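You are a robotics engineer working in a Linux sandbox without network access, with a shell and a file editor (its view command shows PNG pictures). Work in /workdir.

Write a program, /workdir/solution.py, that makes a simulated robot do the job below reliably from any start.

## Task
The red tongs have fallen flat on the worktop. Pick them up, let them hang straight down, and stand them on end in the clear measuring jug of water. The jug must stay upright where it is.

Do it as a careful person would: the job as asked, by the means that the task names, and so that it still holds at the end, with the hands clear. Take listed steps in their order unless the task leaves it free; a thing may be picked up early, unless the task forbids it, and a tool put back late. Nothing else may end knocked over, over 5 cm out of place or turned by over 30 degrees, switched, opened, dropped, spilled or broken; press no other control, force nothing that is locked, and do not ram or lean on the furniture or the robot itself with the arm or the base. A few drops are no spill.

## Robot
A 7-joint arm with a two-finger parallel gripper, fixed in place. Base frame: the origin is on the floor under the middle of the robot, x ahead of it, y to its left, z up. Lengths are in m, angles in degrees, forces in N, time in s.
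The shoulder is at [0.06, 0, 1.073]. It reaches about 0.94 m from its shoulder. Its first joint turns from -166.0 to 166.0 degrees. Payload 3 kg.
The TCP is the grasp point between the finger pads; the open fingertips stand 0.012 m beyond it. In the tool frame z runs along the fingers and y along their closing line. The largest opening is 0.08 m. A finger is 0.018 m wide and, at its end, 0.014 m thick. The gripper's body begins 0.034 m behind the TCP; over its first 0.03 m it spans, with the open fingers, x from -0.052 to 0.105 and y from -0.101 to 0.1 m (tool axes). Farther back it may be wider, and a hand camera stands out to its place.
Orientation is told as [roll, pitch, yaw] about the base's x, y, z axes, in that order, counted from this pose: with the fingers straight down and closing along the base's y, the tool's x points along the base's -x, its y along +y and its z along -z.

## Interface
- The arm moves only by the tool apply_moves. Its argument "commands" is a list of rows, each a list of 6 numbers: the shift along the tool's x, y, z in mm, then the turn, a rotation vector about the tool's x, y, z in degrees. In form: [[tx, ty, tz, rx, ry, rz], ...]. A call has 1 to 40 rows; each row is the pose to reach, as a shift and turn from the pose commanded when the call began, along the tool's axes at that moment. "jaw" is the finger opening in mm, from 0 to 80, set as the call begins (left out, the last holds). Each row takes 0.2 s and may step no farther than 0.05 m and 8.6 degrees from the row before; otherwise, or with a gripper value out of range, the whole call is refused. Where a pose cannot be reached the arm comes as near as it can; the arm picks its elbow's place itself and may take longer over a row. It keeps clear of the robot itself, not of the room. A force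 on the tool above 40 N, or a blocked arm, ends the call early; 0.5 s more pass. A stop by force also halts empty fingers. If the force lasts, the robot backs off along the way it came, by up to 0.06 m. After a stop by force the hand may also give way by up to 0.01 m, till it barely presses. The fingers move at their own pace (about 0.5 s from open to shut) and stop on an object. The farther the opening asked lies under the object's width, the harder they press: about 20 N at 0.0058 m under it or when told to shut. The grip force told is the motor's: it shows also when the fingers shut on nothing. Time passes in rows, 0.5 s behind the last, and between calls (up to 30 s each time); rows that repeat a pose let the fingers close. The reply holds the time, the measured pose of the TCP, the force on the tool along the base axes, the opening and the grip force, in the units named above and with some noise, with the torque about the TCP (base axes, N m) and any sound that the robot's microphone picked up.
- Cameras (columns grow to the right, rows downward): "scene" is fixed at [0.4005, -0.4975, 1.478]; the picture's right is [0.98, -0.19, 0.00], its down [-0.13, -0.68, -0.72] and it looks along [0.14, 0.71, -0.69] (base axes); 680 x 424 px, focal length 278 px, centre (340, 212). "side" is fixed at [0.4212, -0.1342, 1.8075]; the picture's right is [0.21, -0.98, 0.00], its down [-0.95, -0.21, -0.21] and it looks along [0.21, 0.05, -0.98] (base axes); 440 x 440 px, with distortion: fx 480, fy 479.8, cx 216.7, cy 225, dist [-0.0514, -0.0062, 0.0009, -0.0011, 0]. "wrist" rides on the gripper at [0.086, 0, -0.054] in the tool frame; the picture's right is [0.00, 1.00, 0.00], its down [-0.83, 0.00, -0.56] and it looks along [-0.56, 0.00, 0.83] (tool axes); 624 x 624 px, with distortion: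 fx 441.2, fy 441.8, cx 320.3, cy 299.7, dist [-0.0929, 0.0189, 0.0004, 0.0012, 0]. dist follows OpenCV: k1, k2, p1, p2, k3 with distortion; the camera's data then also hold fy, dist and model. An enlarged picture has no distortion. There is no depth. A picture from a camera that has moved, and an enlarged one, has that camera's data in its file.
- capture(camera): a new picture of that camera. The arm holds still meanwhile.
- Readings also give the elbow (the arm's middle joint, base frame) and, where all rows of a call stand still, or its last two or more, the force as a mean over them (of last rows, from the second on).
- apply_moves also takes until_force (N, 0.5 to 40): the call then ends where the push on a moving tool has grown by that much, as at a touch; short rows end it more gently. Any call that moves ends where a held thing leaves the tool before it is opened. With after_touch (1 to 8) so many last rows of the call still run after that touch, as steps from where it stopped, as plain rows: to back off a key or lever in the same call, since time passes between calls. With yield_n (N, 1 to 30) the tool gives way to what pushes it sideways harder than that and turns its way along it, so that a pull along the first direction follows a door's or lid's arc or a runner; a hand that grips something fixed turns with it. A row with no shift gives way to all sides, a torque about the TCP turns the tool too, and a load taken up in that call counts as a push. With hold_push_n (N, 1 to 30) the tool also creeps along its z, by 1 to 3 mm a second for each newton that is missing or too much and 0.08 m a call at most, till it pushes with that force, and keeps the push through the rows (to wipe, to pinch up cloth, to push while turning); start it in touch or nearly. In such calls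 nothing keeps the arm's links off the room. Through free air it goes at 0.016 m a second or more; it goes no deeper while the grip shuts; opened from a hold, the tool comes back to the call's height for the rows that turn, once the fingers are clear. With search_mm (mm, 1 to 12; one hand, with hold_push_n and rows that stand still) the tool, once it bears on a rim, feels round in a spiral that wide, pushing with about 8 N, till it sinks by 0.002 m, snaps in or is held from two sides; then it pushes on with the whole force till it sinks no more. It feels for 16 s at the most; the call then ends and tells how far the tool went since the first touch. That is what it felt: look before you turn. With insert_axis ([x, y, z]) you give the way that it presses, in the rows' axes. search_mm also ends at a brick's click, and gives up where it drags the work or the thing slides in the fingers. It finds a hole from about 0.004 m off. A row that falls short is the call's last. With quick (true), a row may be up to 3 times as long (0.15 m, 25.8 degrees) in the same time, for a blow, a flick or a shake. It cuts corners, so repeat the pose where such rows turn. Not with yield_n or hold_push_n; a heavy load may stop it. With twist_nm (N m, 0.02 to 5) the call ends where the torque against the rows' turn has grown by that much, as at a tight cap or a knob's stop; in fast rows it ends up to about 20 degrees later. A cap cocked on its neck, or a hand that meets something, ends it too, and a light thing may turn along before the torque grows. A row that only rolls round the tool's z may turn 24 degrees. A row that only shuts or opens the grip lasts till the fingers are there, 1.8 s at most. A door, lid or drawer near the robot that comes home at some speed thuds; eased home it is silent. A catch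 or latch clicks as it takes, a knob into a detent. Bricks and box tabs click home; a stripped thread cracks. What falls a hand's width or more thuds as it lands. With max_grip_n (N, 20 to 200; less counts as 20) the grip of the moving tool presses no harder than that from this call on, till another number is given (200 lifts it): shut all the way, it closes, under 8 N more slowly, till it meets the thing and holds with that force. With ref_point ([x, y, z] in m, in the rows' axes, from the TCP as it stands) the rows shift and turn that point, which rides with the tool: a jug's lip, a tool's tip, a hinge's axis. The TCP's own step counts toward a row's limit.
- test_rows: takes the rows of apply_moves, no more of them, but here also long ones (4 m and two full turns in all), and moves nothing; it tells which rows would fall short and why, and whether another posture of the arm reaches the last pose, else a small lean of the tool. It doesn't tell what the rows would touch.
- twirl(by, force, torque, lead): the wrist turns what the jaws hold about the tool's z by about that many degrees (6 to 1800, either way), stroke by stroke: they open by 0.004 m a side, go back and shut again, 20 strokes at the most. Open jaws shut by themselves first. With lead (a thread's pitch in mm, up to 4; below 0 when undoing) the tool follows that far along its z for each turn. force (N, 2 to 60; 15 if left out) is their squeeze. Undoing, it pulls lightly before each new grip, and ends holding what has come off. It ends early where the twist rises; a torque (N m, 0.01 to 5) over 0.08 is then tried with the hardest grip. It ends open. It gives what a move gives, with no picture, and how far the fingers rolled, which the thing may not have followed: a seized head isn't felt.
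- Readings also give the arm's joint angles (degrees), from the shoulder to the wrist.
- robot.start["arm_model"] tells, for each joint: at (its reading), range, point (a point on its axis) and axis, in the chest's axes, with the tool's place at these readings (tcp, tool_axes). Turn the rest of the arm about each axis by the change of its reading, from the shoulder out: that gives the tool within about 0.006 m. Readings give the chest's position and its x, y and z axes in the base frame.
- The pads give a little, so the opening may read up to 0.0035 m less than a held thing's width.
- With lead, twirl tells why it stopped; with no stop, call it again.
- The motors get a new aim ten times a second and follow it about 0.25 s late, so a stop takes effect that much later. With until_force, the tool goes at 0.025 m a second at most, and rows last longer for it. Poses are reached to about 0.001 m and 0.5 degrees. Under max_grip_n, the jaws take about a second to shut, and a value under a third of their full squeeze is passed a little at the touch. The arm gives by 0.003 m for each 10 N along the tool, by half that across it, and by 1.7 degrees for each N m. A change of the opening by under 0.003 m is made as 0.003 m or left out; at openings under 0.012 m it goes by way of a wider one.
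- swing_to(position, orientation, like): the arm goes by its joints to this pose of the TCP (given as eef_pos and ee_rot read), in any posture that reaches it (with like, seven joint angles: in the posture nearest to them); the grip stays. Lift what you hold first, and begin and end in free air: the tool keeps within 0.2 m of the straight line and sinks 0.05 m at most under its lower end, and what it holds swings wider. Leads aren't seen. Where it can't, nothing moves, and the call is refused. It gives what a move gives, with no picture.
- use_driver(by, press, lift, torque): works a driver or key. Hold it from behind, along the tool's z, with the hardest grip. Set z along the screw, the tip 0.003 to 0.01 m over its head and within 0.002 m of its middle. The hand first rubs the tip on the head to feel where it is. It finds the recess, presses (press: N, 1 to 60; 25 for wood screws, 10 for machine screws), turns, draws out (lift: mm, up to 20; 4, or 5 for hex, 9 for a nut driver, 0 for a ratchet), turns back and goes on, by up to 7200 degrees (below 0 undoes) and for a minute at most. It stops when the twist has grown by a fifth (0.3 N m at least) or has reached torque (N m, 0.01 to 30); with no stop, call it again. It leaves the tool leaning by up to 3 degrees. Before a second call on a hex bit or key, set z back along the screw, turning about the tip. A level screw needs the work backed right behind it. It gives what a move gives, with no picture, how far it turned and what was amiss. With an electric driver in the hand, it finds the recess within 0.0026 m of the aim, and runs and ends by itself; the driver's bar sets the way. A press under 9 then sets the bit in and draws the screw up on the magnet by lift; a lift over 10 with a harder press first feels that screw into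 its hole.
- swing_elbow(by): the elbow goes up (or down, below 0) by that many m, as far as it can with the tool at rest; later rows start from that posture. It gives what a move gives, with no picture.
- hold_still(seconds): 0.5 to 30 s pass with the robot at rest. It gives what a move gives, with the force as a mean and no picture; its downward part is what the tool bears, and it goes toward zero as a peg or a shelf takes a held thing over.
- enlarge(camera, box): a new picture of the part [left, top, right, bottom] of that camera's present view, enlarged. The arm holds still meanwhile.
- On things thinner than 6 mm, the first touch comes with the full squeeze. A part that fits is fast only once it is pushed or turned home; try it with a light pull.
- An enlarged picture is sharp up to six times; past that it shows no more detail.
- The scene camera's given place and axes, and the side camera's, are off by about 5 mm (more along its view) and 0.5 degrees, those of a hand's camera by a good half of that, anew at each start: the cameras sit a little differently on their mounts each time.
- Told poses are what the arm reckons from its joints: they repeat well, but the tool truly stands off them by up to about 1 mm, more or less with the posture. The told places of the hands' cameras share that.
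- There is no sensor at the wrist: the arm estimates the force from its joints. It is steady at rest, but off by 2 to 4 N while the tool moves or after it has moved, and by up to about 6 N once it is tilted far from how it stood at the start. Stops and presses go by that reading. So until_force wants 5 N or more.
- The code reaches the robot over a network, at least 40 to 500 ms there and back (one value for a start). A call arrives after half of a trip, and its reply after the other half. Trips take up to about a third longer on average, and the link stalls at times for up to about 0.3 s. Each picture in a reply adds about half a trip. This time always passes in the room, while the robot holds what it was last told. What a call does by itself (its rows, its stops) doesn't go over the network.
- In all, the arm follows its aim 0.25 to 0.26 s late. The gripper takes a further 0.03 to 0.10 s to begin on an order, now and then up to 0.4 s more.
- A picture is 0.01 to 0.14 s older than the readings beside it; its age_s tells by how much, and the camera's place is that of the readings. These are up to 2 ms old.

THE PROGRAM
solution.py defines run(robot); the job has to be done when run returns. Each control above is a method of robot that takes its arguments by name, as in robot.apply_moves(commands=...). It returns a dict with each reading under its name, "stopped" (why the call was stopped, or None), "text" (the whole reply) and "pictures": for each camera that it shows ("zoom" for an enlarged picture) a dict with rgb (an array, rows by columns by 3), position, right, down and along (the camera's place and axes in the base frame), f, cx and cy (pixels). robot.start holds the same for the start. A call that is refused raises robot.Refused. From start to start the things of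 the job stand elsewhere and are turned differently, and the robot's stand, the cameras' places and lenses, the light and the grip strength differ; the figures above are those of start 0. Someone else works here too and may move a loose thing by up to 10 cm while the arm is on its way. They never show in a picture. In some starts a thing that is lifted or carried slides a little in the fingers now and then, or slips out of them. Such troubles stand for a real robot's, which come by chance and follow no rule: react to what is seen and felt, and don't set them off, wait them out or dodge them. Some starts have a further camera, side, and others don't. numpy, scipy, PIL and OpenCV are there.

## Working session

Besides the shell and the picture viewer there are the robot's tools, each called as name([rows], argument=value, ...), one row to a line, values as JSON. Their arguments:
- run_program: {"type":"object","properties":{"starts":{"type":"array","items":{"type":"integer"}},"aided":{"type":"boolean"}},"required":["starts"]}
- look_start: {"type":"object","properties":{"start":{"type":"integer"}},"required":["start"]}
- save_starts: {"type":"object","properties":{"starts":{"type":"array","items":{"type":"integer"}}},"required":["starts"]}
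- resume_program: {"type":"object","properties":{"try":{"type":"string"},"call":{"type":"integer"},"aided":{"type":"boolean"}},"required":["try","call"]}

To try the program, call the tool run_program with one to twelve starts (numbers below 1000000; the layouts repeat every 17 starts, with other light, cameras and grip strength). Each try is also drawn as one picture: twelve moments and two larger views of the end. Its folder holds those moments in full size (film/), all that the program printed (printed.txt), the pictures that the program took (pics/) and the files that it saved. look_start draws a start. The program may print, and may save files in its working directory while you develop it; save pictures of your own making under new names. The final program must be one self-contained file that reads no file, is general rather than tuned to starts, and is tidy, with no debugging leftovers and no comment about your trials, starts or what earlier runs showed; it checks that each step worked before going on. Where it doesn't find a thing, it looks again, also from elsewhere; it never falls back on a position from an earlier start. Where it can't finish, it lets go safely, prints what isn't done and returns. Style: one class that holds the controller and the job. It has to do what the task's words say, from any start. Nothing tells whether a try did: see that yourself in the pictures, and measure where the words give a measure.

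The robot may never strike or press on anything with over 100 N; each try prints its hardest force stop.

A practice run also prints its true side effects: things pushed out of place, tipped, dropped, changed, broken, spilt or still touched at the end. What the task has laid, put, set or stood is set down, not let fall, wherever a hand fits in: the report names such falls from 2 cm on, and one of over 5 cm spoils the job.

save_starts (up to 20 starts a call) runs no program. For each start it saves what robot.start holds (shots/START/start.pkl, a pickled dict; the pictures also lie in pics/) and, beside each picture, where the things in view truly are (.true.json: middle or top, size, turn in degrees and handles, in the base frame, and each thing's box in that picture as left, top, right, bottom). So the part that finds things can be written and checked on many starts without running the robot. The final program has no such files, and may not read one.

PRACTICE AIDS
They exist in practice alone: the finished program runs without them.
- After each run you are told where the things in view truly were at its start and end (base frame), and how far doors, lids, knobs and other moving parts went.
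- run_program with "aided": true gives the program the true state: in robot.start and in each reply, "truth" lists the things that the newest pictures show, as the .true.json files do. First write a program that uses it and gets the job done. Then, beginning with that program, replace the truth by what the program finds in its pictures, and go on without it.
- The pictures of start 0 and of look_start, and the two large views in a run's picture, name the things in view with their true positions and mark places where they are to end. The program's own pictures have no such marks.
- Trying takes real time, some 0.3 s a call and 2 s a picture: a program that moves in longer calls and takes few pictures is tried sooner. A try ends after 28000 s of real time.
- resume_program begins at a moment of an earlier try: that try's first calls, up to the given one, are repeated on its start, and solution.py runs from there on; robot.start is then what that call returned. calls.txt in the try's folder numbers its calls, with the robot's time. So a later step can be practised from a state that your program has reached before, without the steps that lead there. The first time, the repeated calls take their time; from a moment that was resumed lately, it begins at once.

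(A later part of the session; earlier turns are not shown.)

```bash
cd /workdir; cat solution.py | sed -n 1,520p
```

```text
"""Pick up the red tongs, let them hang straight down and stand them in the jug.

Everything is found with the wrist camera. If need be, the tongs are first laid
where there is room and reach. They are pinched lightly by the hinge and raised on
their tips, so that they swing down between the fingers; then they are gripped,
hung plumb and lowered onto the jug's floor. Whenever they leave the fingers, the
program looks for them again and goes on from how they lie.

The tongs' frame has its origin in the hinge, x toward the tips, y across the
arms and z along the hinge pin. Lengths are in m, angles in degrees.
"""
from itertools import product

import cv2
import numpy as np
from scipy.ndimage import map_coordinates
from scipy.optimize import minimize
from scipy.spatial.transform import Rotation

UP = np.array([0.0, 0.0, 1.0])
FINGERS_DOWN = np.diag([-1.0, 1.0, -1.0])

# The arm: wrist to TCP, the last joint's offset, shoulder to wrist at most.
HAND_LENGTH, WRIST_OFFSET, MAX_SPAN = 0.207, 0.088, 0.70
ROLL_MIDDLE, ROLL_TRAVEL = -45.0, 156.0
# The outermost points of the hand's body and camera, in the tool frame.
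HAND_POINTS = np.array([*product((-0.04, 0.04), np.linspace(-0.1, 0.1, 5), (-0.034, -0.09)),
                        *product((0.105,), (-0.025, 0.025), (-0.034, -0.08)), (0.075, 0, -0.034)])
# The outline of an open fingertip as the wrist camera sees it, in the tool frame.
FINGERTIP = 0.001 * np.array([
    (9.3, 49.1, 8.9), (9.3, 38.6, 8.8), (7.7, 37.9, 7.8), (6.0, 38.4, 6.6), (3.6, 37.7, 7.4),
    (0.4, 37.4, 6.4), (-1.4, 37.3, 4.0), (-1.9, 37.5, 1.2), (-2.6, 39.2, -0.4), (-5.2, 38.7, -1.0),
    (-6.3, 39.2, -6.6), (-6.5, 47.4, -6.7), (8.9, 47.9, -5.9), (10.0, 48.7, -6.4)])

# The tongs: hinge to tips, half their thickness, each arm's angle when free and when shut.
LENGTH, HALF_THICK, OPEN, SHUT = 0.26, 0.015, 6.2, 1.0
TONGS_POINTS = np.array([(-0.02, 0, 0), (0.05, 0, 0), (0.12, 0, 0), (0.19, 0.03, 0),
                         (0.19, -0.03, 0), (0.26, 0.035, 0), (0.26, -0.035, 0)])
# Their red parts: sections of an arm (x, half width, half height), and turned parts (radius, z).
SLEEVE = ((0.0229, 0.0019, 0.0071), (0.1594, 0.0019, 0.0071))
PADDLE = ((0.2084, 0.0013, 0.0057), (0.221, 0.0013, 0.0107), (0.2365, 0.0013, 0.0126),
          (0.252, 0.001, 0.0088), (0.2595, 0.0007, 0.0025))
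RING = ((0.0038, 0), (0.0049, 0.002), (0.0073, 0.002), (0.0084, 0), (0.0073, -0.002), (0.0049, -0.002))
CAP = ((0.008, 0.0094), (0.008, 0.014), (0.0059, 0.0152))
# Their steel hinge, which hides some of the red.
BARREL, RIVET = ((0.0072, -0.0094), (0.0072, 0.0094)), ((0.0036, 0.0152),)
# The pinch: its place along the tongs, its height, the jaws' gap (mm), how far they swing.
PINCH_AT, PINCH_HEIGHT, PINCH_JAW, SWING = 0.0185, 0.025, 17.7, 60.0
# The places along the tongs where they may be gripped to shift them.
GRASP_PLACES = (0.02, 0.05, 0.08, 0.11, 0.14, 0.18, 0.22)

# The jug: heights over the worktop, and radii (the last one takes in the handle).
JUG_FLOOR, WATER_LEVEL, JUG_RIM = 0.004, 0.089, 0.145
WATER_RADIUS, RIM_RADIUS, JUG_RADIUS = 0.054, 0.057, 0.115
# The tongs are let go leaning this much, with their tips this far off the jug's middle.
FINAL_LEAN, FINAL_OFFSET = 1.0, 0.012

# The height allowed for other things, and the room left under hanging and beside lying tongs.
CLUTTER_HEIGHT, CARRY_HEIGHT, SWEEP_MARGIN = 0.08, 0.03, 0.04
# Lying tongs are shifted low over bare worktop, or else over everything.
LOW_LIFT, HIGH_LIFT = 0.04, JUG_RIM + 0.04
# The map of the worktop.
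MAP_CORNER, MAP_CELL, MAP_SIZE = np.array([-1.1, -1.2]), 0.005, 480
# The jaws' usual gap (mm), and the reading under which they are shut on nothing.
WORK_JAW, EMPTY_GAP = 56.0, 0.002
# The job is given up after so many steps, or after so many in a row that get no hold of the tongs.
MAX_STEPS, MAX_MISSES = 60, 10


def turn(axes, angles):
    """Rotation matrices for turns about fixed axes; the angles may be arrays."""
    angles = np.stack(np.broadcast_arrays(*angles), -1).astype(float)
    flat = Rotation.from_euler(axes, angles.reshape(-1, len(axes)), degrees=True)
    return flat.as_matrix().reshape(angles.shape[:-1] + (3, 3))


def turn_about(vector):
    """The rotation matrix for a rotation vector."""
    return Rotation.from_rotvec(vector, degrees=True).as_matrix()


def hand(yaw, pitch=0.0):
    """Tool axes with the camera looking toward yaw; pitch raises the camera's side."""
    return turn("yz", (pitch, yaw)) @ FINGERS_DOWN


def heading(angle):
    angle = np.radians(angle)
    return np.stack([np.cos(angle), np.sin(angle), np.zeros_like(angle)], -1)


def bearing(vector):
    return np.degrees(np.arctan2(vector[..., 1], vector[..., 0]))


def wrap(angle):
    return (angle + 180) % 360 - 180


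def leaning(azimuth, angle):
    """The turn that leans an upright thing at this azimuth toward the robot."""
    return turn_about(angle * np.cross(heading(azimuth), UP))


def level_distance(a, b):
    return np.linalg.norm((a - b)[..., :2], axis=-1)


def angle_between(axes_a, axes_b):
    return np.degrees(Rotation.from_matrix(axes_a.T @ axes_b).magnitude())


def place(points, origin, axes):
    """Body points (n, 3) in the base frame, for any array of poses: (..., n, 3)."""
    return origin[..., None, :] + points @ np.swapaxes(axes, -1, -2)


def disc(radius):
    return cv2.getStructuringElement(cv2.MORPH_ELLIPSE, (2 * radius + 1, 2 * radius + 1))


def blur(image, sigma):
    return cv2.GaussianBlur(image, (0, 0), sigma)


def project(view, points):
    q = (points - view["eye"]) @ view["lens"].T
    return q[..., :2] / np.maximum(q[..., 2:], 0.01)


def sample(image, uv, order=0, outside=0.0):
    rows_and_columns = [uv[..., 1].ravel(), uv[..., 0].ravel()]
    return map_coordinates(image, rows_and_columns, order=order, cval=outside).reshape(uv.shape[:-1])


def remounted(view, shift, twist):
    """The view with its camera shifted, and turned about the TCP (both in tool axes)."""
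    position, axes = view["tool"]
    spin = turn_about(axes @ twist)
    return dict(view, eye=position + spin @ (view["eye"] - position) + axes @ shift, lens=view["lens"] @ spin.T)


def from_above(view, image, height, corner, cell, size):
    """The image laid on a level plane; its columns run along x, its rows along y."""
    plane = np.c_[[cell, 0, 0], [0, cell, 0], np.r_[corner[:2], height] - view["eye"]]
    return cv2.warpPerspective(image, view["lens"] @ plane, (size, size),
                               flags=cv2.INTER_LINEAR | cv2.WARP_INVERSE_MAP)


def arm_offset(along, spread):
    """How far an arm of the tongs stands off their middle line."""
    return 0.0064 + along * np.tan(np.radians(spread))


def on_arms(stations):
    """Points on both arms of the free tongs."""
    return np.array([(x, side * arm_offset(x, OPEN), 0) for x in stations for side in (1, -1)])


def jaw_around(along):
    """The jaws' gap (mm) that clears the free tongs at a place along them."""
    return float(np.clip(2000 * arm_offset(along, OPEN) + 32, WORK_JAW, 78))


def place_in_hand(position, tool, swing, along, off=0.0):
    """The pose of tongs that are gripped at along and off from their hinge, and swung down by swing."""
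    axes = tool @ FINGERS_DOWN @ turn("y", (swing,))
    return position - axes @ (along, 0, off), axes


def draw_tongs(view, hinge, axes, spread, box):
    """The red parts of the tongs as the view would show them inside the box."""
    left, top, width, height = box
    canvas = np.zeros((3 * height, 3 * width), np.uint8)

    def fill(points, shade=255):
        uv = np.clip(project(view, place(points, hinge, axes)) - (left, top), -2000, 2000)
        cv2.fillConvexPoly(canvas, cv2.convexHull(np.int32(np.round((3 * uv + 1) * 16))), shade, cv2.LINE_8, 4)

    def turned_part(profile):
        return np.concatenate([radius * circle + z * facing for radius, z in profile])

    circle = heading(np.arange(0.0, 360, 22.5))
    facing = UP * np.sign((view["eye"] - hinge) @ axes[:, 2])
    fill(turned_part(CAP) * (1, 1, -1))
    for side in (1, -1):
        for sections in (SLEEVE, PADDLE):
            fill(np.array([(x, side * arm_offset(x, spread) + i * y, j * z)
                           for x, y, z in sections for i in (1, -1) for j in (1, -1)]))
    fill(turned_part(BARREL), 0)
    tube = np.array([[(-0.0131, 0, z) + radius * spoke for radius, z in RING] for spoke in circle])
    for piece in np.concatenate([tube, np.roll(tube, 1, 0)], 1):
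        fill(piece)
    fill(turned_part(CAP))
    fill(turned_part(RIVET), 0)
    return cv2.resize(canvas, (width, height), interpolation=cv2.INTER_AREA) / np.float32(255)


def probe_tongs(views, hinges, axes):
    """A quick score, about 0 to 1, for many poses of the free tongs at once."""
    red = place(on_arms([-0.01, 0.025, 0.05, 0.075, 0.1, 0.125, 0.153, 0.214, 0.235, 0.254]), hinges, axes)
    plain = place(on_arms([-0.04, 0.173, 0.195, 0.275]), hinges, axes)
    return np.mean([sample(v["strips"], project(v, red), outside=0.3).mean(-1)
                    - 0.5 * sample(v["red"], project(v, plain)).mean(-1) for v in views], 0)


def likeliest(views, poses, spread):
    """The pose of the tongs whose coarse drawing matches the views best."""
    small = [dict(view, lens=np.diag([0.25, 0.25, 1]) @ view["lens"]) for view in views]
    seen = np.vstack([view["seen"][::4, ::4] for view in views])
    red = np.vstack([blur(view["red"], 6)[::4, ::4] for view in views]) * seen
    box = (0, 0, seen.shape[1], len(seen) // len(views))

    def likeness(pose):
        drawn = blur(np.vstack([draw_tongs(view, *pose, spread, box) for view in small]), 1.5) * seen
        shown = red * cv2.dilate(np.uint8(drawn > 0.05), np.ones((11, 11)))
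        return np.vdot(drawn, shown) / np.sqrt(np.vdot(drawn, drawn) * np.vdot(shown, shown) + 1)

    return max(poses, key=likeness)


def fit_tongs(views, hinge, axes, spread, freedom):
    """Refine a pose of the tongs; returns hinge, axes, spread and how well it matches (0 to 1).

    freedom: the likely error of the shift along and the turn about each axis, and of spread.
    """
    patches = []
    for view in views:
        drawn = draw_tongs(view, hinge, axes, spread, (0, 0) + view["red"].shape[::-1])
        weight = cv2.dilate(np.float32(drawn > 0), np.ones((61, 61))) * view["seen"]
        left, top, width, height = box = cv2.boundingRect(np.uint8(weight > 0))
        if (drawn * weight).sum() > 200:
            part = np.s_[top:top + height, left:left + width]
            patches.append((view, box, weight[part], view["red"][part] * weight[part]))
    if not patches:
        return hinge, axes, spread, 0.0

    def pose(x):
        return hinge + axes @ x[:3], axes @ turn_about(x[3:6])

    def drawing(x, sigma):
        return np.concatenate([blur(draw_tongs(view, *pose(x), spread + x[6], box) * weight, sigma).ravel()
                               for view, box, weight, _ in patches])

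    free = np.flatnonzero(freedom)
    prior = np.diag(4 / np.array(freedom)[free] ** 2)
    steps = np.diag([0.0007, 0.0007, 0.0007, 2.0, 0.3, 0.3, 0.15])[free]
    x = np.zeros(7)
    for sigma in (9, 7, 5, 3, 2, 1, 1):
        shown = np.concatenate([blur(red, sigma).ravel() for *_, red in patches])
        slopes = np.array([(drawing(x + s, sigma) - drawing(x - s, sigma)) / (2 * s.sum()) for s in steps], float)
        x[free] -= np.linalg.solve(slopes @ slopes.T + prior, slopes @ (drawing(x, sigma) - shown) + prior @ x[free])
    drawn = drawing(x, 1)
    return *pose(x), spread + x[6], float(drawn @ shown / np.sqrt((drawn @ drawn) * (shown @ shown) + 1))


class TongsJob:
    """The controller and the job."""

    def __init__(self, robot):
        self.robot = robot
        self.reading = robot.start
        self.sync()
        self.shoulder = np.add(robot.start["chest position"], robot.start["arm_model"]["point"][0])
        self.mount = []               # corrections of the wrist camera's told pose
        self.top = None               # the worktop's height
        self.edge = self.gap = None   # maps: distance to the worktop's edge, and to things on it
        self.room = None              # and to the nearer of the two
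        self.jug = None               # the middle of the jug's foot
        self.tongs = None             # hinge and axes, as last seen
        self.grip = None              # the same in the tool frame, while they hang in the fingers
        self.way = []                 # the hand's poses while it raised and turned them
        self.slack = 0.0              # what their place may lack; it grows as they are shifted
        self.blocked = []             # places that the hand failed to get down to

    # ------------------------------------------------------------------ moving

    def sync(self):
        self.position = np.array(self.reading["eef_pos"], float)
        self.axes = turn("xyz", self.reading["ee_rot"]) @ FINGERS_DOWN

    def follow(self, poses, step=0.04, **options):
        """Move the TCP through poses on straight lines. False if it was refused, stopped or fell short."""
        rows, (position, axes) = [], (self.position, self.axes)
        for goal, goal_axes in poses:
            twist = Rotation.from_matrix(axes.T @ goal_axes).as_rotvec(degrees=True)
            count = int(np.ceil(max(np.linalg.norm(goal - position) / step, np.linalg.norm(twist) / 7.5, 1)))
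            rows += [(position + (goal - position) * t, axes @ turn_about(twist * t))
                     for t in np.arange(1, count + 1) / count]
            position, axes = goal, goal_axes
        for batch in np.array_split(np.arange(len(rows)), -(-len(rows) // 22)):
            commands = [np.r_[1000 * self.axes.T @ (rows[i][0] - self.position),
                              Rotation.from_matrix(self.axes.T @ rows[i][1]).as_rotvec(degrees=True)].tolist()
                        for i in batch]
            try:
                self.reading = self.robot.apply_moves(commands=commands, **options)
            except self.robot.Refused:
                return False
            self.position, self.axes = rows[batch[-1]]
            arrived = np.linalg.norm(self.position - self.reading["eef_pos"]) < 0.008 and not self.reading["stopped"]
            if self.reading["stopped"] or "out of reach" in self.reading["text"]:
                self.sync()
            if not arrived:
                return False
        return True

    def go(self, position, axes=None, **options):
        return self.follow([(position, self.axes if axes is None else axes)], **options)

    def rest(self, rows=2, **options):
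        return self.follow([(self.position, self.axes)] * rows, **options)

    def set_jaw(self, millimetres):
        self.rest(4, jaw=float(millimetres))

    def holds(self):
        return EMPTY_GAP < self.reading["opening"] < 0.04 and self.reading["grip_force"] > 2

    def azimuth(self, point):
        return bearing(point - self.shoulder)

    def posture(self, position, axes):
        """The distance from shoulder to wrist and the last joint's angle, for poses of the TCP."""
        x, y, z = np.moveaxis(np.einsum("...ji,...j->...i", axes, self.shoulder - position), -1, 0)
        roll = wrap(-np.degrees(np.arctan2(y, x)) - ROLL_MIDDLE) + ROLL_MIDDLE
        return np.hypot(np.hypot(x, y) - WRIST_OFFSET, z + HAND_LENGTH), roll

    def strain(self, position, axes, margin=0.0):
        """How far poses lie beyond the arm's reach or the wrist's range; 5 degrees count as 1 cm."""
        span, roll = self.posture(position, axes)
        return np.maximum(0, margin + np.maximum(span - MAX_SPAN, 0.002 * (abs(roll - ROLL_MIDDLE) - ROLL_TRAVEL)))

    def drawn_in(self, position, axes):
        """The pose, moved level toward the shoulder until it is in reach."""
        inward = -0.004 * heading(self.azimuth(position))
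        while self.posture(position, axes)[0] > MAX_SPAN + 0.004 and level_distance(position, self.shoulder) > 0.4:
            position = position + inward
        return position, axes

    def vertical(self, position, axes, start, end):
        """Poses over position from one height to another, kept in reach."""
        heights = np.linspace(start, end, int(abs(end - start) / 0.035) + 2)
        return [self.drawn_in(np.r_[position[:2], z], axes) for z in heights]

    def rise(self, height):
        if self.position[2] < height - 0.005:
            self.follow(self.vertical(self.position, self.axes, self.position[2], height)[1:])

    def travel(self, position, axes):
        """Take the empty hand to a pose high over the worktop."""
        self.rise(position[2])
        sweep = self.azimuth(position) - self.azimuth(self.position)
        if abs(sweep) > 50:
            self.follow([(self.shoulder + spun @ (self.position - self.shoulder), spun @ self.axes)
                         for spun in turn("z", (np.linspace(0, sweep, 12)[1:],))])
        position, axes = self.drawn_in(position, axes)
        joints = self.reading["joint angles"]
        roll = float(self.posture(position, axes)[1])
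        if abs(roll - joints[6]) < 25 and abs(joints[2]) < 15 and level_distance(position, self.position) < 0.3:
            return self.go(position, axes)
        orientation = Rotation.from_matrix(axes @ FINGERS_DOWN).as_euler("xyz", degrees=True)
        try:
            self.reading = self.robot.swing_to(position=position.tolist(), orientation=orientation.tolist(),
                                               like=[float(self.azimuth(position)), 10, 0, 90, 0, 60, roll])
        except self.robot.Refused:
            return self.go(position, axes)
        self.sync()
        return self.go(position, axes)

    def back_off(self):
        """Draw the fingers straight back; they open first unless they are shut on nothing."""
        self.grip = None
        if EMPTY_GAP < self.reading["opening"] < (WORK_JAW - 3) / 1000:
            self.set_jaw(WORK_JAW)
        self.go(*self.drawn_in(self.position - 0.07 * self.axes[:, 2], self.axes), step=0.02)

    # ------------------------------------------------------------------ seeing

    def look(self):
        """A picture from the wrist camera, free of distortion, with its colour maps."""
        self.rest(1)
        picture = self.robot.capture(camera="wrist")["pictures"]["wrist"]
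        height, width = picture["rgb"].shape[:2]
        lens = np.array([[picture["f"], 0, picture["cx"]],
                         [0, picture.get("fy", picture["f"]), picture["cy"]], [0, 0, 1]])
        wider = lens @ np.diag([0.95, 0.95, 1])
        x, y = cv2.initUndistortRectifyMap(lens, np.array(picture.get("dist", np.zeros(5)), float),
                                           None, wider, (width, height), cv2.CV_32FC1)
        rgb = cv2.remap(np.ascontiguousarray(picture["rgb"]), x, y, cv2.INTER_CUBIC, borderMode=cv2.BORDER_REPLICATE)
        position, axes = np.array(self.reading["eef_pos"]), turn("xyz", self.reading["ee_rot"]) @ FINGERS_DOWN
        view = {"eye": np.array(picture["position"]), "tool": (position, axes),
                "lens": wider @ np.array([picture["right"], picture["down"], picture["along"]]),
                "log": np.log(blur(np.float32(rgb), 0.6) + 12)}
        for correction in self.mount:
            view = remounted(view, *correction)
        frame = np.float32((x > 0) & (x < width - 1) & (y > 0) & (y < height - 1))
        seen = frame.copy()
        inner = self.reading["opening"] / 2
        finger = [(-0.0035, 0.015, 0.013), (-0.0035, 0.019, -0.007), (0.004, 0.035, -0.035)]
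        for side in (1, -1):
            for piece in (finger[:2], finger[1:]):
                corners = np.array([(x, side * (inner + y), z)
                                    for *ys, z in piece for y in ys for x in (-0.011, 0.011)])
                outline = np.int32(np.clip(project(view, place(corners, position, axes)), -3000, 3000))
                cv2.fillConvexPoly(seen, cv2.convexHull(outline), 0)
        r, g, b = np.moveaxis(view["log"], -1, 0)
        red = r - g - 0.5 * abs(g - b)
        red = np.clip((red - np.median(red) - 0.08) / 0.7, 0, 1)
        strips = blur(cv2.dilate(cv2.morphologyEx(red, cv2.MORPH_TOPHAT, np.ones((41, 41))), disc(3)), 2)
        grey = (r + g + b) / 3
        view.update(frame=frame, seen=seen, red=red, strips=np.where(seen > 0, strips, 0.3), grey=grey,
                    teal=blur(g - r, 1), grain=(blur(grey, 1) - blur(grey, 3)) * seen)
        view["speckle"] = cv2.medianBlur(np.uint8(np.minimum(2000 * abs(view["grain"]), 255)), 17) / np.float32(2000)
        return view

    def look_down(self, azimuth, radius):
        """Look straight down on the worktop from well above it."""
        position = self.shoulder + np.clip(radius - 0.08, 0.45, 0.76) * heading(azimuth) + 0.215 * UP
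        self.travel(position, hand(azimuth + 180, 34))
        return self.look()

    def look_around(self, point):
        """Two views of a place, from either side."""
        if self.reading["opening"] <= EMPTY_GAP:
            self.set_jaw(WORK_JAW)
        sides = (9, -9) if self.azimuth(self.position) > self.azimuth(point) else (-9, 9)
        return [self.look_down(self.azimuth(point) + side, level_distance(point, self.shoulder)) for side in sides]

    def correct_mount(self, views, shift, twist):
        self.mount.append((shift, twist))
        views[:] = [remounted(view, shift, twist) for view in views]

    def calibrate(self, views):
        """Correct the camera's place by where the open fingertips show in its pictures."""
        view, (position, axes) = views[-1], views[-1]["tool"]
        grey = np.median([v["grey"] for v in views], 0)
        sides = (np.roll(FINGERTIP, -1, 0) - FINGERTIP) / 6
        starts = np.concatenate([FINGERTIP + i * sides for i in range(6)])
        ends = starts + np.tile(sides, (6, 1))
        mirror = np.array([1, -1, 1])
        starts, ends = (place(p, position, axes) for p in (np.r_[starts, ends * mirror], np.r_[ends, starts * mirror]))
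        along = project(view, ends) - project(view, starts)
        lengths = np.linalg.norm(along, axis=1)
        inward = along[:, ::-1] * (1, -1) / lengths[:, None]

        def contrast(errors, image, reach):
            uv = project(view, (starts + ends) / 2 - (errors @ axes.T)[..., None, :])
            steps = sample(image, uv - reach * inward, 1) - sample(image, uv + reach * inward, 1)
            return np.clip(steps, -0.6, 0.6) @ lengths / lengths.sum()

        errors = np.mgrid[-12:13, -12:13, -12:13].reshape(3, -1).T / 1000
        scores = contrast(errors, blur(grey, 2), 3)
        if scores.max() < 0.4:
            return
        rough, sharp = errors[scores.argmax()], blur(grey, 1.2)
        error = minimize(lambda e: -contrast(e, sharp, 0.5), rough, method="Nelder-Mead",
                         options={"initial_simplex": rough + 0.0005 * np.eye(4, 3), "xatol": 2e-5}).x
        self.correct_mount(views, error, np.zeros(3))

    def measure_height(self, views):
        """Find the worktop's height and the camera's tilt for which neighbouring views agree best."""
        pairs = sorted(zip(views, views[1:]), key=lambda pair: -min(v["speckle"].mean() for v in pair))[:3]

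        def agreement(height, twist):
            total = 0
            for a, b in pairs:
                corner = (a["eye"] + b["eye"]) / 2 - 0.27
                plans = (from_above(remounted(v, np.zeros(3), twist), v["grain"], height, corner, 0.002, 270)
                         for v in (a, b))
                total += float(np.vdot(*(np.clip(plan, -0.1, 0.1) for plan in plans)))
            return total

        rough = max(self.shoulder[2] + np.arange(-0.4, 0.0, 0.003), key=lambda height: agreement(height, np.zeros(3)))
        best = minimize(lambda x: -agreement(rough + x[0] / 100, x[1:]), np.zeros(4), method="Nelder-Mead",
                        options={"initial_simplex": 0.3 * np.eye(5, 4), "xatol": 0.01, "fatol": 1}).x
        self.top = rough + best[0] / 100
        self.correct_mount(views, np.zeros(3), best[1:])

    def map_worktop(self, views):
        """Map the bare worktop, where neighbouring views show the same grain. Before it is open floor."""
        def plan(view, name):
            return from_above(view, view[name], self.top, MAP_CORNER, MAP_CELL / 2, 2 * MAP_SIZE)

        def smooth(image):
            return blur(image, 3.5)[::2, ::2]

        def signed_distance(mask):
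            inside, outside = (cv2.distanceTransform(np.uint8(m), cv2.DIST_L2, 5) for m in (mask, ~mask))
            return MAP_CELL * (inside - outside)

        seen = [plan(v, "seen") for v in views]
        grain = [np.clip(plan(v, "grain"), -0.06, 0.06) for v in views]
        speckled = smooth(sum((plan(v, "speckle") - 0.02) * s for v, s in zip(views, seen))) > 0
        agree = smooth(sum((a * b - 0.15 * (a * a + b * b)) * s * t
                           for a, b, s, t in zip(grain, grain[1:], seen, seen[1:]))) >= 0
        bare = np.uint8(speckled & agree)
        for operation, radius in ((cv2.MORPH_OPEN, 3), (cv2.MORPH_CLOSE, 7), (cv2.MORPH_OPEN, 9)):
            bare = cv2.morphologyEx(bare, operation, disc(radius))
        _, labels = cv2.connectedComponents(bare)
        bare = labels == np.bincount(labels[labels > 0], minlength=2)[1:].argmax() + 1
        cells = MAP_CORNER + MAP_CELL * np.dstack(np.meshgrid(np.arange(MAP_SIZE), np.arange(MAP_SIZE)))
        radius = level_distance(cells, self.shoulder[:2])
        sector = np.int32(bearing(cells - self.shoulder[:2]) + 180)
        front = np.full(361, np.inf)
        np.minimum.at(front, sector[bare], radius[bare])
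        self.room = signed_distance(bare)
        self.edge = signed_distance(radius >= front[sector])
        self.gap = signed_distance(bare | (radius < front[sector] + 0.04))

    def spot_jug(self, view, near, reach):
        """The jug's place near a point, by the teal disc of its water, and a score from 0 to 1."""
        cell = 0.002
        size, corner, level = int(2 * (reach + 0.06) / cell), near[:2] - reach - 0.06, self.top + WATER_LEVEL
        teal = blur(from_above(view, view["teal"], level, corner, cell, size), 0.75)
        clear = cv2.erode(from_above(view, view["seen"] * (view["red"] < 0.15), level, corner, cell, size), disc(2))
        dx, dy = (cv2.Sobel(teal, -1, *order) / (8 * cell) for order in ((1, 0), (0, 1)))
        scale = clear / (np.hypot(dx, dy) + 4)
        y, x = np.mgrid[-30:31, -30:31]
        distance = np.hypot(x, y) + 1e-6
        ring = np.clip(1 - abs(distance - WATER_RADIUS / cell), 0, 1)
```

```bash
cd /workdir; sed -n 520,800p solution.py
```

```text
        ring = np.clip(1 - abs(distance - WATER_RADIUS / cell), 0, 1)
        ring /= ring.sum()
        across, down, shown = (cv2.filter2D(image, -1, kernel, borderType=cv2.BORDER_CONSTANT) for image, kernel in
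                               ((dx * scale, ring * x / distance), (dy * scale, ring * y / distance), (clear, ring)))
        score = -(across + down) / np.maximum(shown, 0.75)
        row, column = np.unravel_index(score.argmax(), score.shape)
        return np.r_[corner + cell * np.array([column, row]), self.top], score.max()

    def guess_on_worktop(self, views):
        """The likeliest poses for tongs that lie flat, lie on edge or stand upright on the worktop."""
        yaws = np.arange(0.0, 360, 3)
        anchor = np.array([0.09, arm_offset(0.09, OPEN), 0])
        rays = []
        for view in views:
            rows, columns = np.nonzero((view["strips"][::4, ::4] > 0.6) & (view["red"][::4, ::4] > 0.5))
            pixels = np.c_[4 * columns, 4 * rows, np.ones(len(rows))][::len(rows) // 500 + 1]
            rays.append((view["eye"], pixels @ np.linalg.inv(view["lens"]).T))
        for roll, pitch, height in ((0, 0, HALF_THICK), (90, -OPEN, 0.009), (0, 90, LENGTH)):
            axes = turn("xyz", (roll, pitch, yaws))
            anchors = axes @ anchor
            level = self.top + height + anchors[0, 2]
            points = np.concatenate([eye + ray * (level - eye[2]) / ray[:, 2:] for eye, ray in rays])
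            scores = probe_tongs(views, points[:, None] - anchors, axes)
            if (scores > 0.5).any():
                i, j = np.unravel_index(scores.argmax(), scores.shape)
                yield points[i] - anchors[j], axes[j]

    def guess_at_jug(self, views):
        """The likeliest pose for tongs that stand in the jug or lean on it, if there is one."""
        if self.jug is None:
            return
        scatter = np.random.default_rng(0)
        axes = turn("xyz", scatter.uniform((0, 50, 0), (180, 90, 360), (100000, 3)).T)
        hinges = scatter.normal(self.jug + JUG_FLOOR * UP, (0.035, 0.035, 0), (len(axes), 3)) - LENGTH * axes[:, :, 0]
        scores = probe_tongs(views, hinges, axes)
        if scores.max() > 0.5:
            best = np.argsort(-scores)[:150]
            yield likeliest(views, zip(hinges[best], axes[best]), OPEN)

    def spot_tongs(self, views):
        """Hinge and axes of the tongs in these views; None if they are not there."""
        freedom = (0.02, 0.02, 0.02, 20, 10, 10, 0) if len(views) > 1 else (0.02, 0.02, 0, 0, 0, 10, 0)
        best, best_match = None, 0.7
        for guess in (*self.guess_on_worktop(views), *self.guess_at_jug(views)):
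            *pose, _, match = fit_tongs(views, *guess, OPEN, freedom)
            if 0.45 < match < 0.9:
                *pose, _, match = fit_tongs(views, *pose, OPEN, freedom)
            if match > best_match:
                best, best_match = tuple(pose), match
        return best

    def survey(self, radius, everywhere=False):
        """Look over the worktop as far as it goes, and map it. True if tongs and jug were seen."""
        self.set_jaw(80)
        views = {}
        for azimuths, leading in ((range(22, -67, -22), np.s_[:, -200:]), (range(44, 133, 22), np.s_[:, :200])):
            for azimuth in azimuths:
                view = views[azimuth] = self.look_down(azimuth, radius)
                if not everywhere and (view["speckle"][leading] > 0.02).mean() < 0.2:
                    break
        views = [views[azimuth] for azimuth in sorted(views)]
        if max((v["speckle"] > 0.02).mean() for v in views) < 0.1:
            return False
        self.calibrate(views)
        self.measure_height(views)
        self.map_worktop(views)
        self.jug = self.tongs = None
        sightings = sorted((self.spot_jug(v, v["eye"], 0.35) for v in views), key=lambda found: -found[1])
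        for point, score in sightings[:3]:
            if score < 0.65:
                above = self.look_down(self.azimuth(point), level_distance(point, self.shoulder) + 0.03)
                point, score = self.spot_jug(above, point, 0.12)
            if score > 0.52:
                self.jug = point
                break
        sightings = [(pose, v) for v in views if (pose := self.spot_tongs([v]))]
        sightings.sort(key=lambda found: level_distance(self.middle(found[0]), found[1]["eye"]))
        for pose, _ in sightings:
            if self.find_tongs(self.middle(pose)):
                break
        return self.jug is not None and self.tongs is not None

    def find_tongs(self, near):
        """Look for the tongs, and for the jug if it shows, around a point."""
        views = self.look_around(near)
        if self.jug is not None:
            point, score = max((self.spot_jug(v, self.jug, 0.13) for v in views), key=lambda found: found[1])
            if score > 0.55:
                self.jug = point
        self.tongs = self.spot_tongs(views)
        return self.tongs is not None

    def tongs_stayed(self, tolerance):
        """Look again from close by and refine the pose. False if the tongs are not where they were."""
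        hinge, axes = self.tongs
        plumb = np.eye(3)[abs(axes[2]).argmax()]
        *pose, _, match = fit_tongs([self.look()], hinge, axes, OPEN, np.r_[0.02 * (1 - plumb), 10 * plumb, 0])
        if match < 0.7:
            return False
        self.tongs = tuple(pose)
        by_hand = np.clip((self.position - hinge) @ axes[:, 0], 0, LENGTH)
        moved = pose[0] - hinge + by_hand * (pose[1] - axes)[:, 0]
        return np.linalg.norm(moved) < tolerance and angle_between(pose[1], axes) < 800 * tolerance

    def measure_grip(self, view):
        """See how the tongs hang in the fingers. False if they are not there."""
        if not self.holds():
            return False
        view = dict(view, seen=view["frame"])
        position, tool = view["tool"]

        def grips():
            if self.grip is not None:
                yield self.held()
            for swings in ((SWING, SWING - 6, SWING + 6), range(20, 111, 5)):
                choices = product(swings, np.arange(-0.003, 0.035, 0.005), (-0.006, -0.001, 0.004))
                yield likeliest([view], (place_in_hand(position, tool, *choice) for choice in choices), SHUT)

        fits = []
        for guess in grips():
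            fits.append(fit_tongs([view], *guess, SHUT, (0.01, 0.002, 0.005, 3, 5, 2, 3)))
            if fits[-1][3] > 0.9:
                break
        hinge, axes, spread, match = max(fits, key=lambda fit: fit[3])
        if match < 0.7:
            return False
        around_tips = np.zeros_like(view["seen"])
        cv2.circle(around_tips, np.int32(project(view, hinge + 0.23 * axes[:, 0])).tolist(), 60, 1, -1)
        view["seen"] = view["seen"] * around_tips
        *pose, _, match = fit_tongs([view], hinge, axes, spread, (0, 0, 0, 0, 5, 2, 2))
        if match > 0.6:
            hinge, axes = pose
        self.grip = tool.T @ (hinge - position), tool.T @ axes
        return True

    # ---------------------------------------------------------------- planning

    @staticmethod
    def middle(pose):
        return pose[0] + 0.12 * pose[1][:, 0]

    @staticmethod
    def on_map(grid, points):
        return sample(grid, (points[..., :2] - MAP_CORNER) / MAP_CELL, outside=-1.0)

    def crowding(self, points, margin=0.0):
        """How far the worst of a body's points (..., n, 3) reaches into the jug's or other things' room."""
        height = points[..., 2] - self.top
        jug = (JUG_RADIUS + 0.01 + margin - level_distance(points, self.jug)) * (height < JUG_RIM + 0.015)
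        others = (margin - self.on_map(self.gap, points)) * (height < CLUTTER_HEIGHT)
        return np.maximum(0, np.maximum(3 * jug, others).max(-1))

    def hand_trouble(self, position, axes, margin=0.0):
        """Zero for poses of the hand that are in reach and clear of the worktop and all things on it."""
        points = place(HAND_POINTS, position, axes)
        too_low = np.maximum(0, self.top + 0.02 - points[..., 2].min(-1))
        too_far = self.strain(position, axes, -0.004)
        blocked = sum(np.linalg.norm(position - spot, axis=-1) < 0.045 for spot in self.blocked)
        return (3 * self.strain(position, axes, margin) + self.crowding(points, margin)
                + 20 * (too_low + too_far) + 0.02 * blocked)

    def swing_point(self, hinge, yaw, angle):
        """Where the pinch is when the tongs are raised by angle on their tips."""
        lever, angle = LENGTH - PINCH_AT - 0.013, np.radians(angle)
        along = PINCH_AT + lever * (1 - np.cos(angle))
        return hinge * (1, 1, 0) + along * heading(yaw) + (self.top + PINCH_HEIGHT + lever * np.sin(angle)) * UP

    def swing_trouble(self, hinge, yaw, margin=0.0):
        """Zero where flat tongs can be raised on their tips and turned, their hinge never toward the edge."""
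        axes = hand(yaw)
        trouble = 3 * self.strain(self.swing_point(hinge, yaw, 0) + 0.05 * UP, axes, margin)
        for angle in (0, 15, 30, SWING + 5):
            trouble = np.maximum(trouble, self.hand_trouble(self.swing_point(hinge, yaw, angle), axes, margin))
        points = place(TONGS_POINTS, hinge, turn("z", (yaw,)))
        overhang = np.maximum(0, 0.025 + 2 * margin - self.on_map(self.room, points[..., 1:, :]).min(-1))
        inland, tips_inland = self.on_map(self.edge, hinge), self.on_map(self.edge, hinge + LENGTH * heading(yaw))
        exposed = np.maximum(0, np.maximum(0.1, tips_inland - 0.04) + 2 * margin - inland)
        long_turn = 0.002 * np.maximum(0, self.posture(hinge, axes)[1] + 20)
        return trouble + overhang + exposed + long_turn + self.crowding(points, margin)

    def shift_path(self, start, tool, end, spin, lift):
        """Places and turns of the hand that shifts the lying tongs; it draws away from the jug first."""
        points = np.r_[place(TONGS_POINTS, *self.tongs), place(HAND_POINTS, start, tool)]
        nearest = points[level_distance(points, self.jug).argmin()] - self.jug
        via = start + max(0.0, JUG_RADIUS + 0.015 - np.hypot(*nearest[:2])) * heading(bearing(nearest))
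        stages = [(0, 0.015)] + [(t, lift) for t in np.linspace(0, 1, 13)]
        return [(via + t * (end - via) + height * UP, turn("z", (t * spin,))) for t, height in stages]

    def good_places(self):
        """Places where the tongs could be raised well, as turns, hinges and costs."""
        yaw = bearing(self.tongs[1][:, 0])
        dx, dy, spin = np.mgrid[-0.4:0.41:0.02, -0.4:0.41:0.02, -180:181:10].reshape(3, -1)
        middles = self.middle(self.tongs) * (1, 1, 0) + np.c_[dx, dy, 0 * dx + self.top + HALF_THICK]
        hinges = middles - 0.12 * heading(yaw + spin)
        room = np.minimum(self.on_map(self.room, middles), self.on_map(self.room, hinges + 0.22 * heading(yaw + spin)))
        cost = (20 * self.swing_trouble(hinges, yaw + spin, 0.012) + 0.5 * np.hypot(dx, dy) + 0.0005 * abs(spin)
                - 1.5 * np.minimum(room, 0.12))
        best = np.argsort(cost)[:2000]
        return spin[best], hinges[best], cost[best]

    def good_grasps(self):
        """Grasps along the lying tongs, each with the hand's best lean: (cost, along, tool axes)."""
        roll, pitch = np.mgrid[-24:25:12, -36:37:12].reshape(2, -1)
        for along, flip in product(GRASP_PLACES, (0, 180)):
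            tools = self.face_up(self.tongs[1]) @ turn("yx", (pitch, roll)) @ hand(flip)
            points = np.array([self.grasp_point(along, tool) for tool in tools])
            cost = 25 * self.hand_trouble(points, tools, 0.005) + 0.003 * np.hypot(roll, pitch)
            yield cost.min() + 30 * (along - 0.08) ** 2, along, tools[cost.argmin()]

    def plan_shift(self):
        """The best way to lay the tongs in a good place: (along, tool axes, new hinge, turn, lift)."""
        hinge, axes = self.tongs
        spin, hinges, place_cost = self.good_places()
        plans = []
        for (grasp_cost, along, tool), lift in product(self.good_grasps(), (LOW_LIFT, HIGH_LIFT)):
            start = self.grasp_point(along, tool)
            ends = hinges + turn("z", (spin,)) @ (start - hinge)
            roll = self.posture(start, tool)[1] - spin + wrap(self.azimuth(ends) - self.azimuth(start))
            cost = (place_cost + grasp_cost + 4 * lift + 25 * self.hand_trouble(ends, turn("z", (spin,)) @ tool, 0.005)
                    + 0.1 * np.maximum(0, abs(roll - ROLL_MIDDLE) - ROLL_TRAVEL))
            for position, spun in self.shift_path(start, tool, ends, spin, lift):
                points = place(TONGS_POINTS - (along, 0, 0), position, spun @ axes)
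                exposed = np.maximum(0, 0.08 - self.on_map(self.edge, points[:, 2]))
                grazing = np.maximum(0, SWEEP_MARGIN - self.on_map(self.gap, points).min(-1))
                moving = np.concatenate([points, place(HAND_POINTS, position, spun @ tool)], 1)
                cost += (20 * self.crowding(moving, 0.01) + 10 * self.strain(position, spun @ tool)
                         + 0.5 * exposed + (20 if lift == LOW_LIFT else 1.5) * grazing)
            i = cost.argmin()
            plans.append((cost[i], along, tool, hinges[i], spin[i], lift))
        return min(plans, key=lambda plan: plan[0])[1:]

    def plan_way(self):
        """Poses that take the held tongs to a place beside the jug that is clear and far from the edge."""
        pivot = (self.position + self.tips()) / 2
        dx, dy, bow = np.mgrid[-0.36:0.37:0.02, -0.36:0.37:0.02, -0.12:0.13:0.04].reshape(3, -1)
        shifts = (self.jug - pivot) * (1, 1, 0) + np.c_[dx, dy, 0 * dx]
        bows = bow[:, None] * heading(self.azimuth(pivot + shifts / 2))
        roll = self.posture(self.position, self.axes)[1]
        spin = roll + 165 + wrap(self.azimuth(pivot + shifts) - self.azimuth(self.position))
        stations = place(np.array([(x, 0, 0) for x in (0.14, 0.2, LENGTH)]), *self.grip)
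        cost, paths = 0.3 * abs(bow), []
        for t in np.linspace(0, 1, 17)[1:]:
            spun = turn("z", (t * spin,))
            position = pivot + t * shifts + np.sin(np.pi * t) * bows + spun @ (self.position - pivot)
            axes = spun @ self.axes
            points = place(stations, position, axes)
            beyond_hinge = np.minimum(self.on_map(self.edge, position + 0.16 * axes[:, :, 0]), 0.12)
            room = np.minimum(self.on_map(self.room, points).min(-1), 0.08)
            cost += 10 * self.strain(position, axes) + 3 * self.crowding(points, 0.02) - 0.3 * room - beyond_hinge
            paths.append((position, axes))
        plumb = position * (1, 1, 0) + self.top * UP
        cost += (30 * self.crowding(plumb[:, None], 0.04) + level_distance(plumb, self.jug)
                 - 3 * np.minimum(self.on_map(self.edge, plumb), 0.22) - np.minimum(self.on_map(self.gap, plumb), 0.1))
        best = cost.argmin()
        return [(position[best], axes[best]) for position, axes in paths]

    @staticmethod
    def face_up(axes):
        """The tongs look the same from both faces: their axes with z upward."""
        return axes if axes[2, 2] >= 0 else axes * (1, -1, -1)

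    def grasp_point(self, along, tool):
        """The TCP for a firm grasp of lying tongs, high enough for the lower fingertip."""
        hinge, axes = self.tongs
        point = hinge + along * axes[:, 0]
        lowest = self.top + 0.003 + abs(tool[2]) @ (0.009, jaw_around(along) / 2000 + 0.005, 0.012)
        return np.r_[point[:2], max(point[2], lowest)]

    def hanging(self, tips, lean=0.0):
        """The hand's pose that has the held tongs hang to a point, leaning toward the robot by lean."""
        axes = turn("yz", (90 + lean, self.azimuth(tips) + 180))
        tool = axes @ self.grip[1].T
        return tips - LENGTH * axes[:, 0] - tool @ self.grip[0], tool

    def hanging_in_reach(self, tips, least=0.0):
        """The same with the least lean that the reach allows; in the jug, clear of its rim."""
        depth = max(0.0, self.top + JUG_RIM - tips[2]) if level_distance(tips, self.jug) < RIM_RADIUS else 0.0
        for lean in np.arange(least, 40):
            inward = min(FINAL_OFFSET * least / FINAL_LEAN, RIM_RADIUS - 0.016 - depth * np.tan(np.radians(lean)))
            pose = self.hanging(tips - inward * heading(self.azimuth(tips)), lean)
            if self.posture(*pose)[0] < MAX_SPAN + 0.004:
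```

```bash
cd /workdir; sed -n 800,1070p solution.py
```

```text
            if self.posture(*pose)[0] < MAX_SPAN + 0.004:
                break
        return pose

    def held(self):
        """Hinge and axes of the held tongs."""
        return self.position + self.axes @ self.grip[0], self.axes @ self.grip[1]

    def tips(self):
        hinge, axes = self.held()
        return hinge + LENGTH * axes[:, 0]

    def carry_level(self):
        return max(self.tips()[2], self.top + CARRY_HEIGHT)

    def in_jug(self):
        """True if both arms go down inside the rim to the jug's floor."""
        arms = place(on_arms((0.12, LENGTH)), *self.tongs)
        return level_distance(arms, self.jug).max() < RIM_RADIUS + 0.009 and arms[:, 2].min() < self.top + 0.03

    # ------------------------------------------------------------------- steps

    def reach_down(self, grasp, jaw=WORK_JAW, looks=3):
        """Bring the open fingers around lying tongs, looking again on the way; grasp() gives the pose."""
        position, axes = grasp()
        self.set_jaw(jaw)
        self.travel(np.r_[position[:2], self.top + 0.32], axes)
        for height, tolerance in ((0.16, 0.014), (0.055, 0.008), (0.0, 0.007))[:looks]:
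            position, axes = grasp()
            path = self.vertical(position, axes, self.position[2], position[2] + height)
            guard = {"until_force": 9} if height < 0.1 else {}
            if not self.follow(path, **guard):
                self.blocked.append(position)
                return False
            if not self.tongs_stayed(tolerance):
                return False
        return self.go(*grasp(), until_force=9)

    def shift_tongs(self):
        """Lay the tongs where there is room and reach to raise them."""
        along, tool, new_hinge, spin, lift = self.plan_shift()
        first = self.tongs[1]
        new_axes = turn("z", (bearing(first[:, 0]) + spin,))

        def grasp():
            axes = turn("z", (bearing(self.tongs[1][:, 0]) - bearing(first[:, 0]),)) @ tool
            return self.grasp_point(along, axes), axes

        if not self.reach_down(grasp, jaw_around(along)):
            return
        self.set_jaw(0)
        self.rest()
        start, tool = self.position, self.axes
        change = new_axes @ self.face_up(self.tongs[1]).T
        end = new_hinge + change @ (start - self.tongs[0]) + 0.002 * UP
        path = self.shift_path(start, tool, end, spin, lift)
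        self.way = [(start, tool)] + [self.drawn_in(position, spun @ tool) for position, spun in path]
        if self.holds() and self.follow(self.way[1:], step=0.02) and self.holds():
            self.go(end, change @ tool, step=0.005, until_force=8)
        if not self.holds():
            return
        if self.position[2] < end[2] + 0.012:
            self.tongs = new_hinge, new_axes
            self.slack = min(0.04, self.slack + 0.006)
        else:
            self.lay_down()
        self.set_jaw(jaw_around(along))

    def topple(self):
        """Tip tongs that rest on one arm back onto their face."""
        def astride():
            hinge, axes = self.tongs
            poses = [(np.r_[(hinge + along * axes[:, 0])[:2], self.top + 0.015 + 0.22 * along],
                      hand(bearing(axes[:, 0]) + skew))
                     for skew, along in product((0, 180, 35, -35, 145, -145), (0.12, 0.22, 0.02))]
            return min(poses, key=lambda pose: self.hand_trouble(*pose))

        if self.reach_down(astride, 76, looks=1):
            ends = [self.position + 0.065 * heading(bearing(self.tongs[1][:, 0]) + side) for side in (90, -90)]
            self.go(min(ends, key=lambda end: 5 * self.hand_trouble(end, self.axes) - self.on_map(self.room, end)),
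                    step=0.008, until_force=8)

    def pinch(self):
        """Close the fingers lightly, so that the tongs can swing between them."""
        self.set_jaw(PINCH_JAW + 10)
        self.set_jaw(PINCH_JAW)
        return self.holds() and 1000 * self.reading["opening"] > PINCH_JAW - 1

    def grip_firmly(self):
        """Shut the fingers on upright tongs. True if these are felt and seen in them."""
        self.set_jaw(0)
        self.rest()
        return self.measure_grip(self.look())

    def take_upright(self):
        """Pick up tongs that stand on their tips, from a side that is in reach and not too flat."""
        def grasp():
            hinge, axes = self.tongs
            tools = [axes * face @ turn("y", (-swing,)) @ FINGERS_DOWN for swing in (SWING, 75, 90, 45, 30)
                     for face in ((1, 1, 1), (1, -1, -1))]
            position = hinge + 0.016 * axes[:, 0]
            return position, min(tools, key=lambda tool: self.strain(position - 0.05 * tool[:, 2], tool, 0.005)
                                 + max(0.0, tool[2, 2] + 0.6))

        self.set_jaw(WORK_JAW)
        position, tool = grasp()
        self.travel(position - 0.14 * tool[:, 2], tool)
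        for distance, tolerance in ((0.1, 0.015), (0.045, 0.008)):
            position, tool = grasp()
            if not (self.go(*self.drawn_in(position - distance * tool[:, 2], tool)) and self.tongs_stayed(tolerance)):
                return False
        self.way = [grasp()]
        return self.follow(self.way, step=0.012) and self.pinch() and self.lift_clear() and self.grip_firmly()

    def lift_clear(self):
        """Lift upright tongs until they can hang clear of the rim; they lean in where the reach ends."""
        hinge, axes = self.tongs
        tips, path = hinge + LENGTH * axes[:, 0], []
        for lift in np.linspace(0, self.top + JUG_RIM + CARRY_HEIGHT + LENGTH - hinge[2], 10)[1:]:
            for lean in range(40):
                spun = leaning(self.azimuth(tips), lean)
                pose = tips + lift * UP + spun @ (self.position - tips), spun @ self.axes
                if self.posture(*pose)[0] < MAX_SPAN + 0.004:
                    break
            path.append(pose)
        self.way += path
        return self.follow(path, step=0.02) and self.holds()

    def raise_tongs(self):
        """Pinch the tongs by the hinge, raise them on their tips so that they swing down, and grip."""
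        def grasp():
            yaw = bearing(self.tongs[1][:, 0])
            return self.swing_point(self.tongs[0], yaw, 0), hand(yaw)

        if not (self.reach_down(grasp) and self.pinch()):
            return False
        hinge, yaw = self.tongs[0], bearing(self.tongs[1][:, 0])
        self.way = [(self.swing_point(hinge, yaw, angle), self.axes) for angle in np.arange(0, SWING + 1, 4)]
        return self.follow(self.way) and self.holds() and self.grip_firmly()

    def bring_near(self):
        """Take the slanting tongs to the jug's side, low over bare worktop, and turn their tips toward the robot."""
        axes = hand(bearing(-self.axes[:, 0]))
        tips = np.r_[self.tips()[:2], self.carry_level()]
        position = tips - axes @ self.axes.T @ (self.tips() - self.position)
        if not (self.go(*self.drawn_in(position, axes), step=0.015) and self.holds()):
            return False
        path = self.plan_way()
        self.way += path
        return self.follow(path, step=0.03) and self.measure_grip(self.look())

    def hang_straight(self):
        """Tilt the hand until the tongs are seen to hang straight down."""
        tips = np.r_[self.position[:2], self.carry_level()]
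        for _ in range(4):
            self.go(*self.hanging_in_reach(tips), step=0.02)
            if not self.measure_grip(self.look()):
                return False
            if angle_between(self.hanging_in_reach(tips)[1], self.axes) < 3:
                return True
        return False

    def carry_to(self, point):
        """Lift the tips over the rim's height and take them across to a point."""
        start, end = self.tips(), np.r_[point[:2], self.top + JUG_RIM + CARRY_HEIGHT]
        lifted = np.r_[start[:2], end[2]]
        tips = np.r_[np.linspace(start, lifted, int(abs(end[2] - start[2]) / 0.02) + 2)[1:],
                     np.linspace(lifted, end, int(level_distance(start, end) / 0.025) + 2)[1:]]
        return self.follow([self.hanging_in_reach(p) for p in tips], step=0.03) and self.holds()

    def over_jug(self, tolerance):
        """Look, and note how the tongs hang and where the jug is. True if their tips are over its middle."""
        view = self.look()
        if not self.measure_grip(view):
            return False
        point, score = self.spot_jug(view, self.jug, 0.16)
        if score < 0.48:
            return False
        self.jug = point
        return level_distance(self.tips(), point) < tolerance

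    def lower_into_jug(self):
        """Lower the tips until they touch the jug's floor, checking the grip on the way."""
        floor, rim = self.top + JUG_FLOOR, self.top + JUG_RIM

        def pose(height):
            lean = np.interp(height, (floor + 0.02, floor + 0.06), (FINAL_LEAN, 0))
            return self.hanging_in_reach(np.r_[self.jug[:2], height], lean)

        if not (self.follow([pose(rim + 0.025), pose(rim - 0.025)], step=0.01, until_force=8) and self.over_jug(0.025)):
            return False
        self.follow([pose(z) for z in np.linspace(rim - 0.03, floor + 0.02, 12)], until_force=8)
        for _ in range(3):
            if not (self.measure_grip(self.look()) and self.tips()[2] < floor + 0.04):
                return False
            self.follow([pose(floor - 0.002)], step=0.002, until_force=5)
            if self.tips()[2] < floor + 0.015:
                return self.holds()
        return False

    def stand_in_jug(self):
        """Take the gripped tongs into the jug. True when they rest on its floor, ready to be let go."""
        self.slack = 0.0
        if not (self.bring_near() and self.hang_straight()):
            return False
        origin = self.tips()
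        for attempt in range(1, 9):
            if self.carry_to(self.jug) and self.over_jug(0.012) and self.lower_into_jug():
                return True
            if attempt % 2 == 0 and self.holds():
                self.carry_to(origin)
                self.over_jug(0)
            if not self.holds():
                break
        return False

    def let_go(self):
        """Open in small steps, so that the tongs spread and settle on their tips between the fingers."""
        for jaw in np.arange(1000 * self.reading["opening"] + 5, 34, 3.5):
            self.set_jaw(jaw)

    def lay_down(self):
        """Take the tongs back the way they came, until they rest where they were."""
        gaps = [np.linalg.norm(p - self.position) + 0.002 * angle_between(a, self.axes) for p, a in self.way]
        self.follow(self.way[int(np.argmin(gaps))::-1], step=0.015, until_force=12)
        self.grip = None

    def next_step(self):
        """Do what the tongs' pose calls for, and clear the hand. Returns where to look for them then."""
        hinge, axes = self.tongs
        self.way = []
        upright, tilt = hinge[2] > self.top + LENGTH / 2, np.degrees(np.arccos(min(1.0, abs(axes[2, 2]))))
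        if not upright and tilt > 50:
            self.topple()
        elif not upright and (tilt > 6 or self.swing_trouble(hinge, bearing(axes[:, 0])) > 0.002 + self.slack):
            self.shift_tongs()
        elif (self.take_upright() if upright else self.raise_tongs()) and self.stand_in_jug():
            self.let_go()
        elif self.holds() and self.way:
            self.lay_down()
        if self.way and self.reading["opening"] < 0.02 and not self.holds():
            print("The tongs slipped out of the fingers; I look for them again.")
        near = self.middle(self.tongs if self.grip is None else self.held())
        self.back_off()
        return near

    def search(self):
        """Survey the worktop; if that fails, farther out, and then all around."""
        return self.survey(0.7) or self.survey(0.85) or self.survey(0.6, everywhere=True)

    def run(self):
        """Look, act and look again, until the tongs are seen to stand in the jug."""
        found, misses = self.search(), 0
        for _ in range(MAX_STEPS):
            if not found or self.in_jug() or misses == MAX_MISSES:
                break
            found = self.find_tongs(self.next_step()) or self.search()
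            misses = 0 if self.way else misses + 1
        if not found:
            print("Not done: I can't see the tongs or the jug.")
        elif not self.in_jug():
            print("Not done: the tongs don't stand in the jug.")
        else:
            print("Done: the tongs stand in the jug.")


def run(robot):
    TongsJob(robot).run()
```

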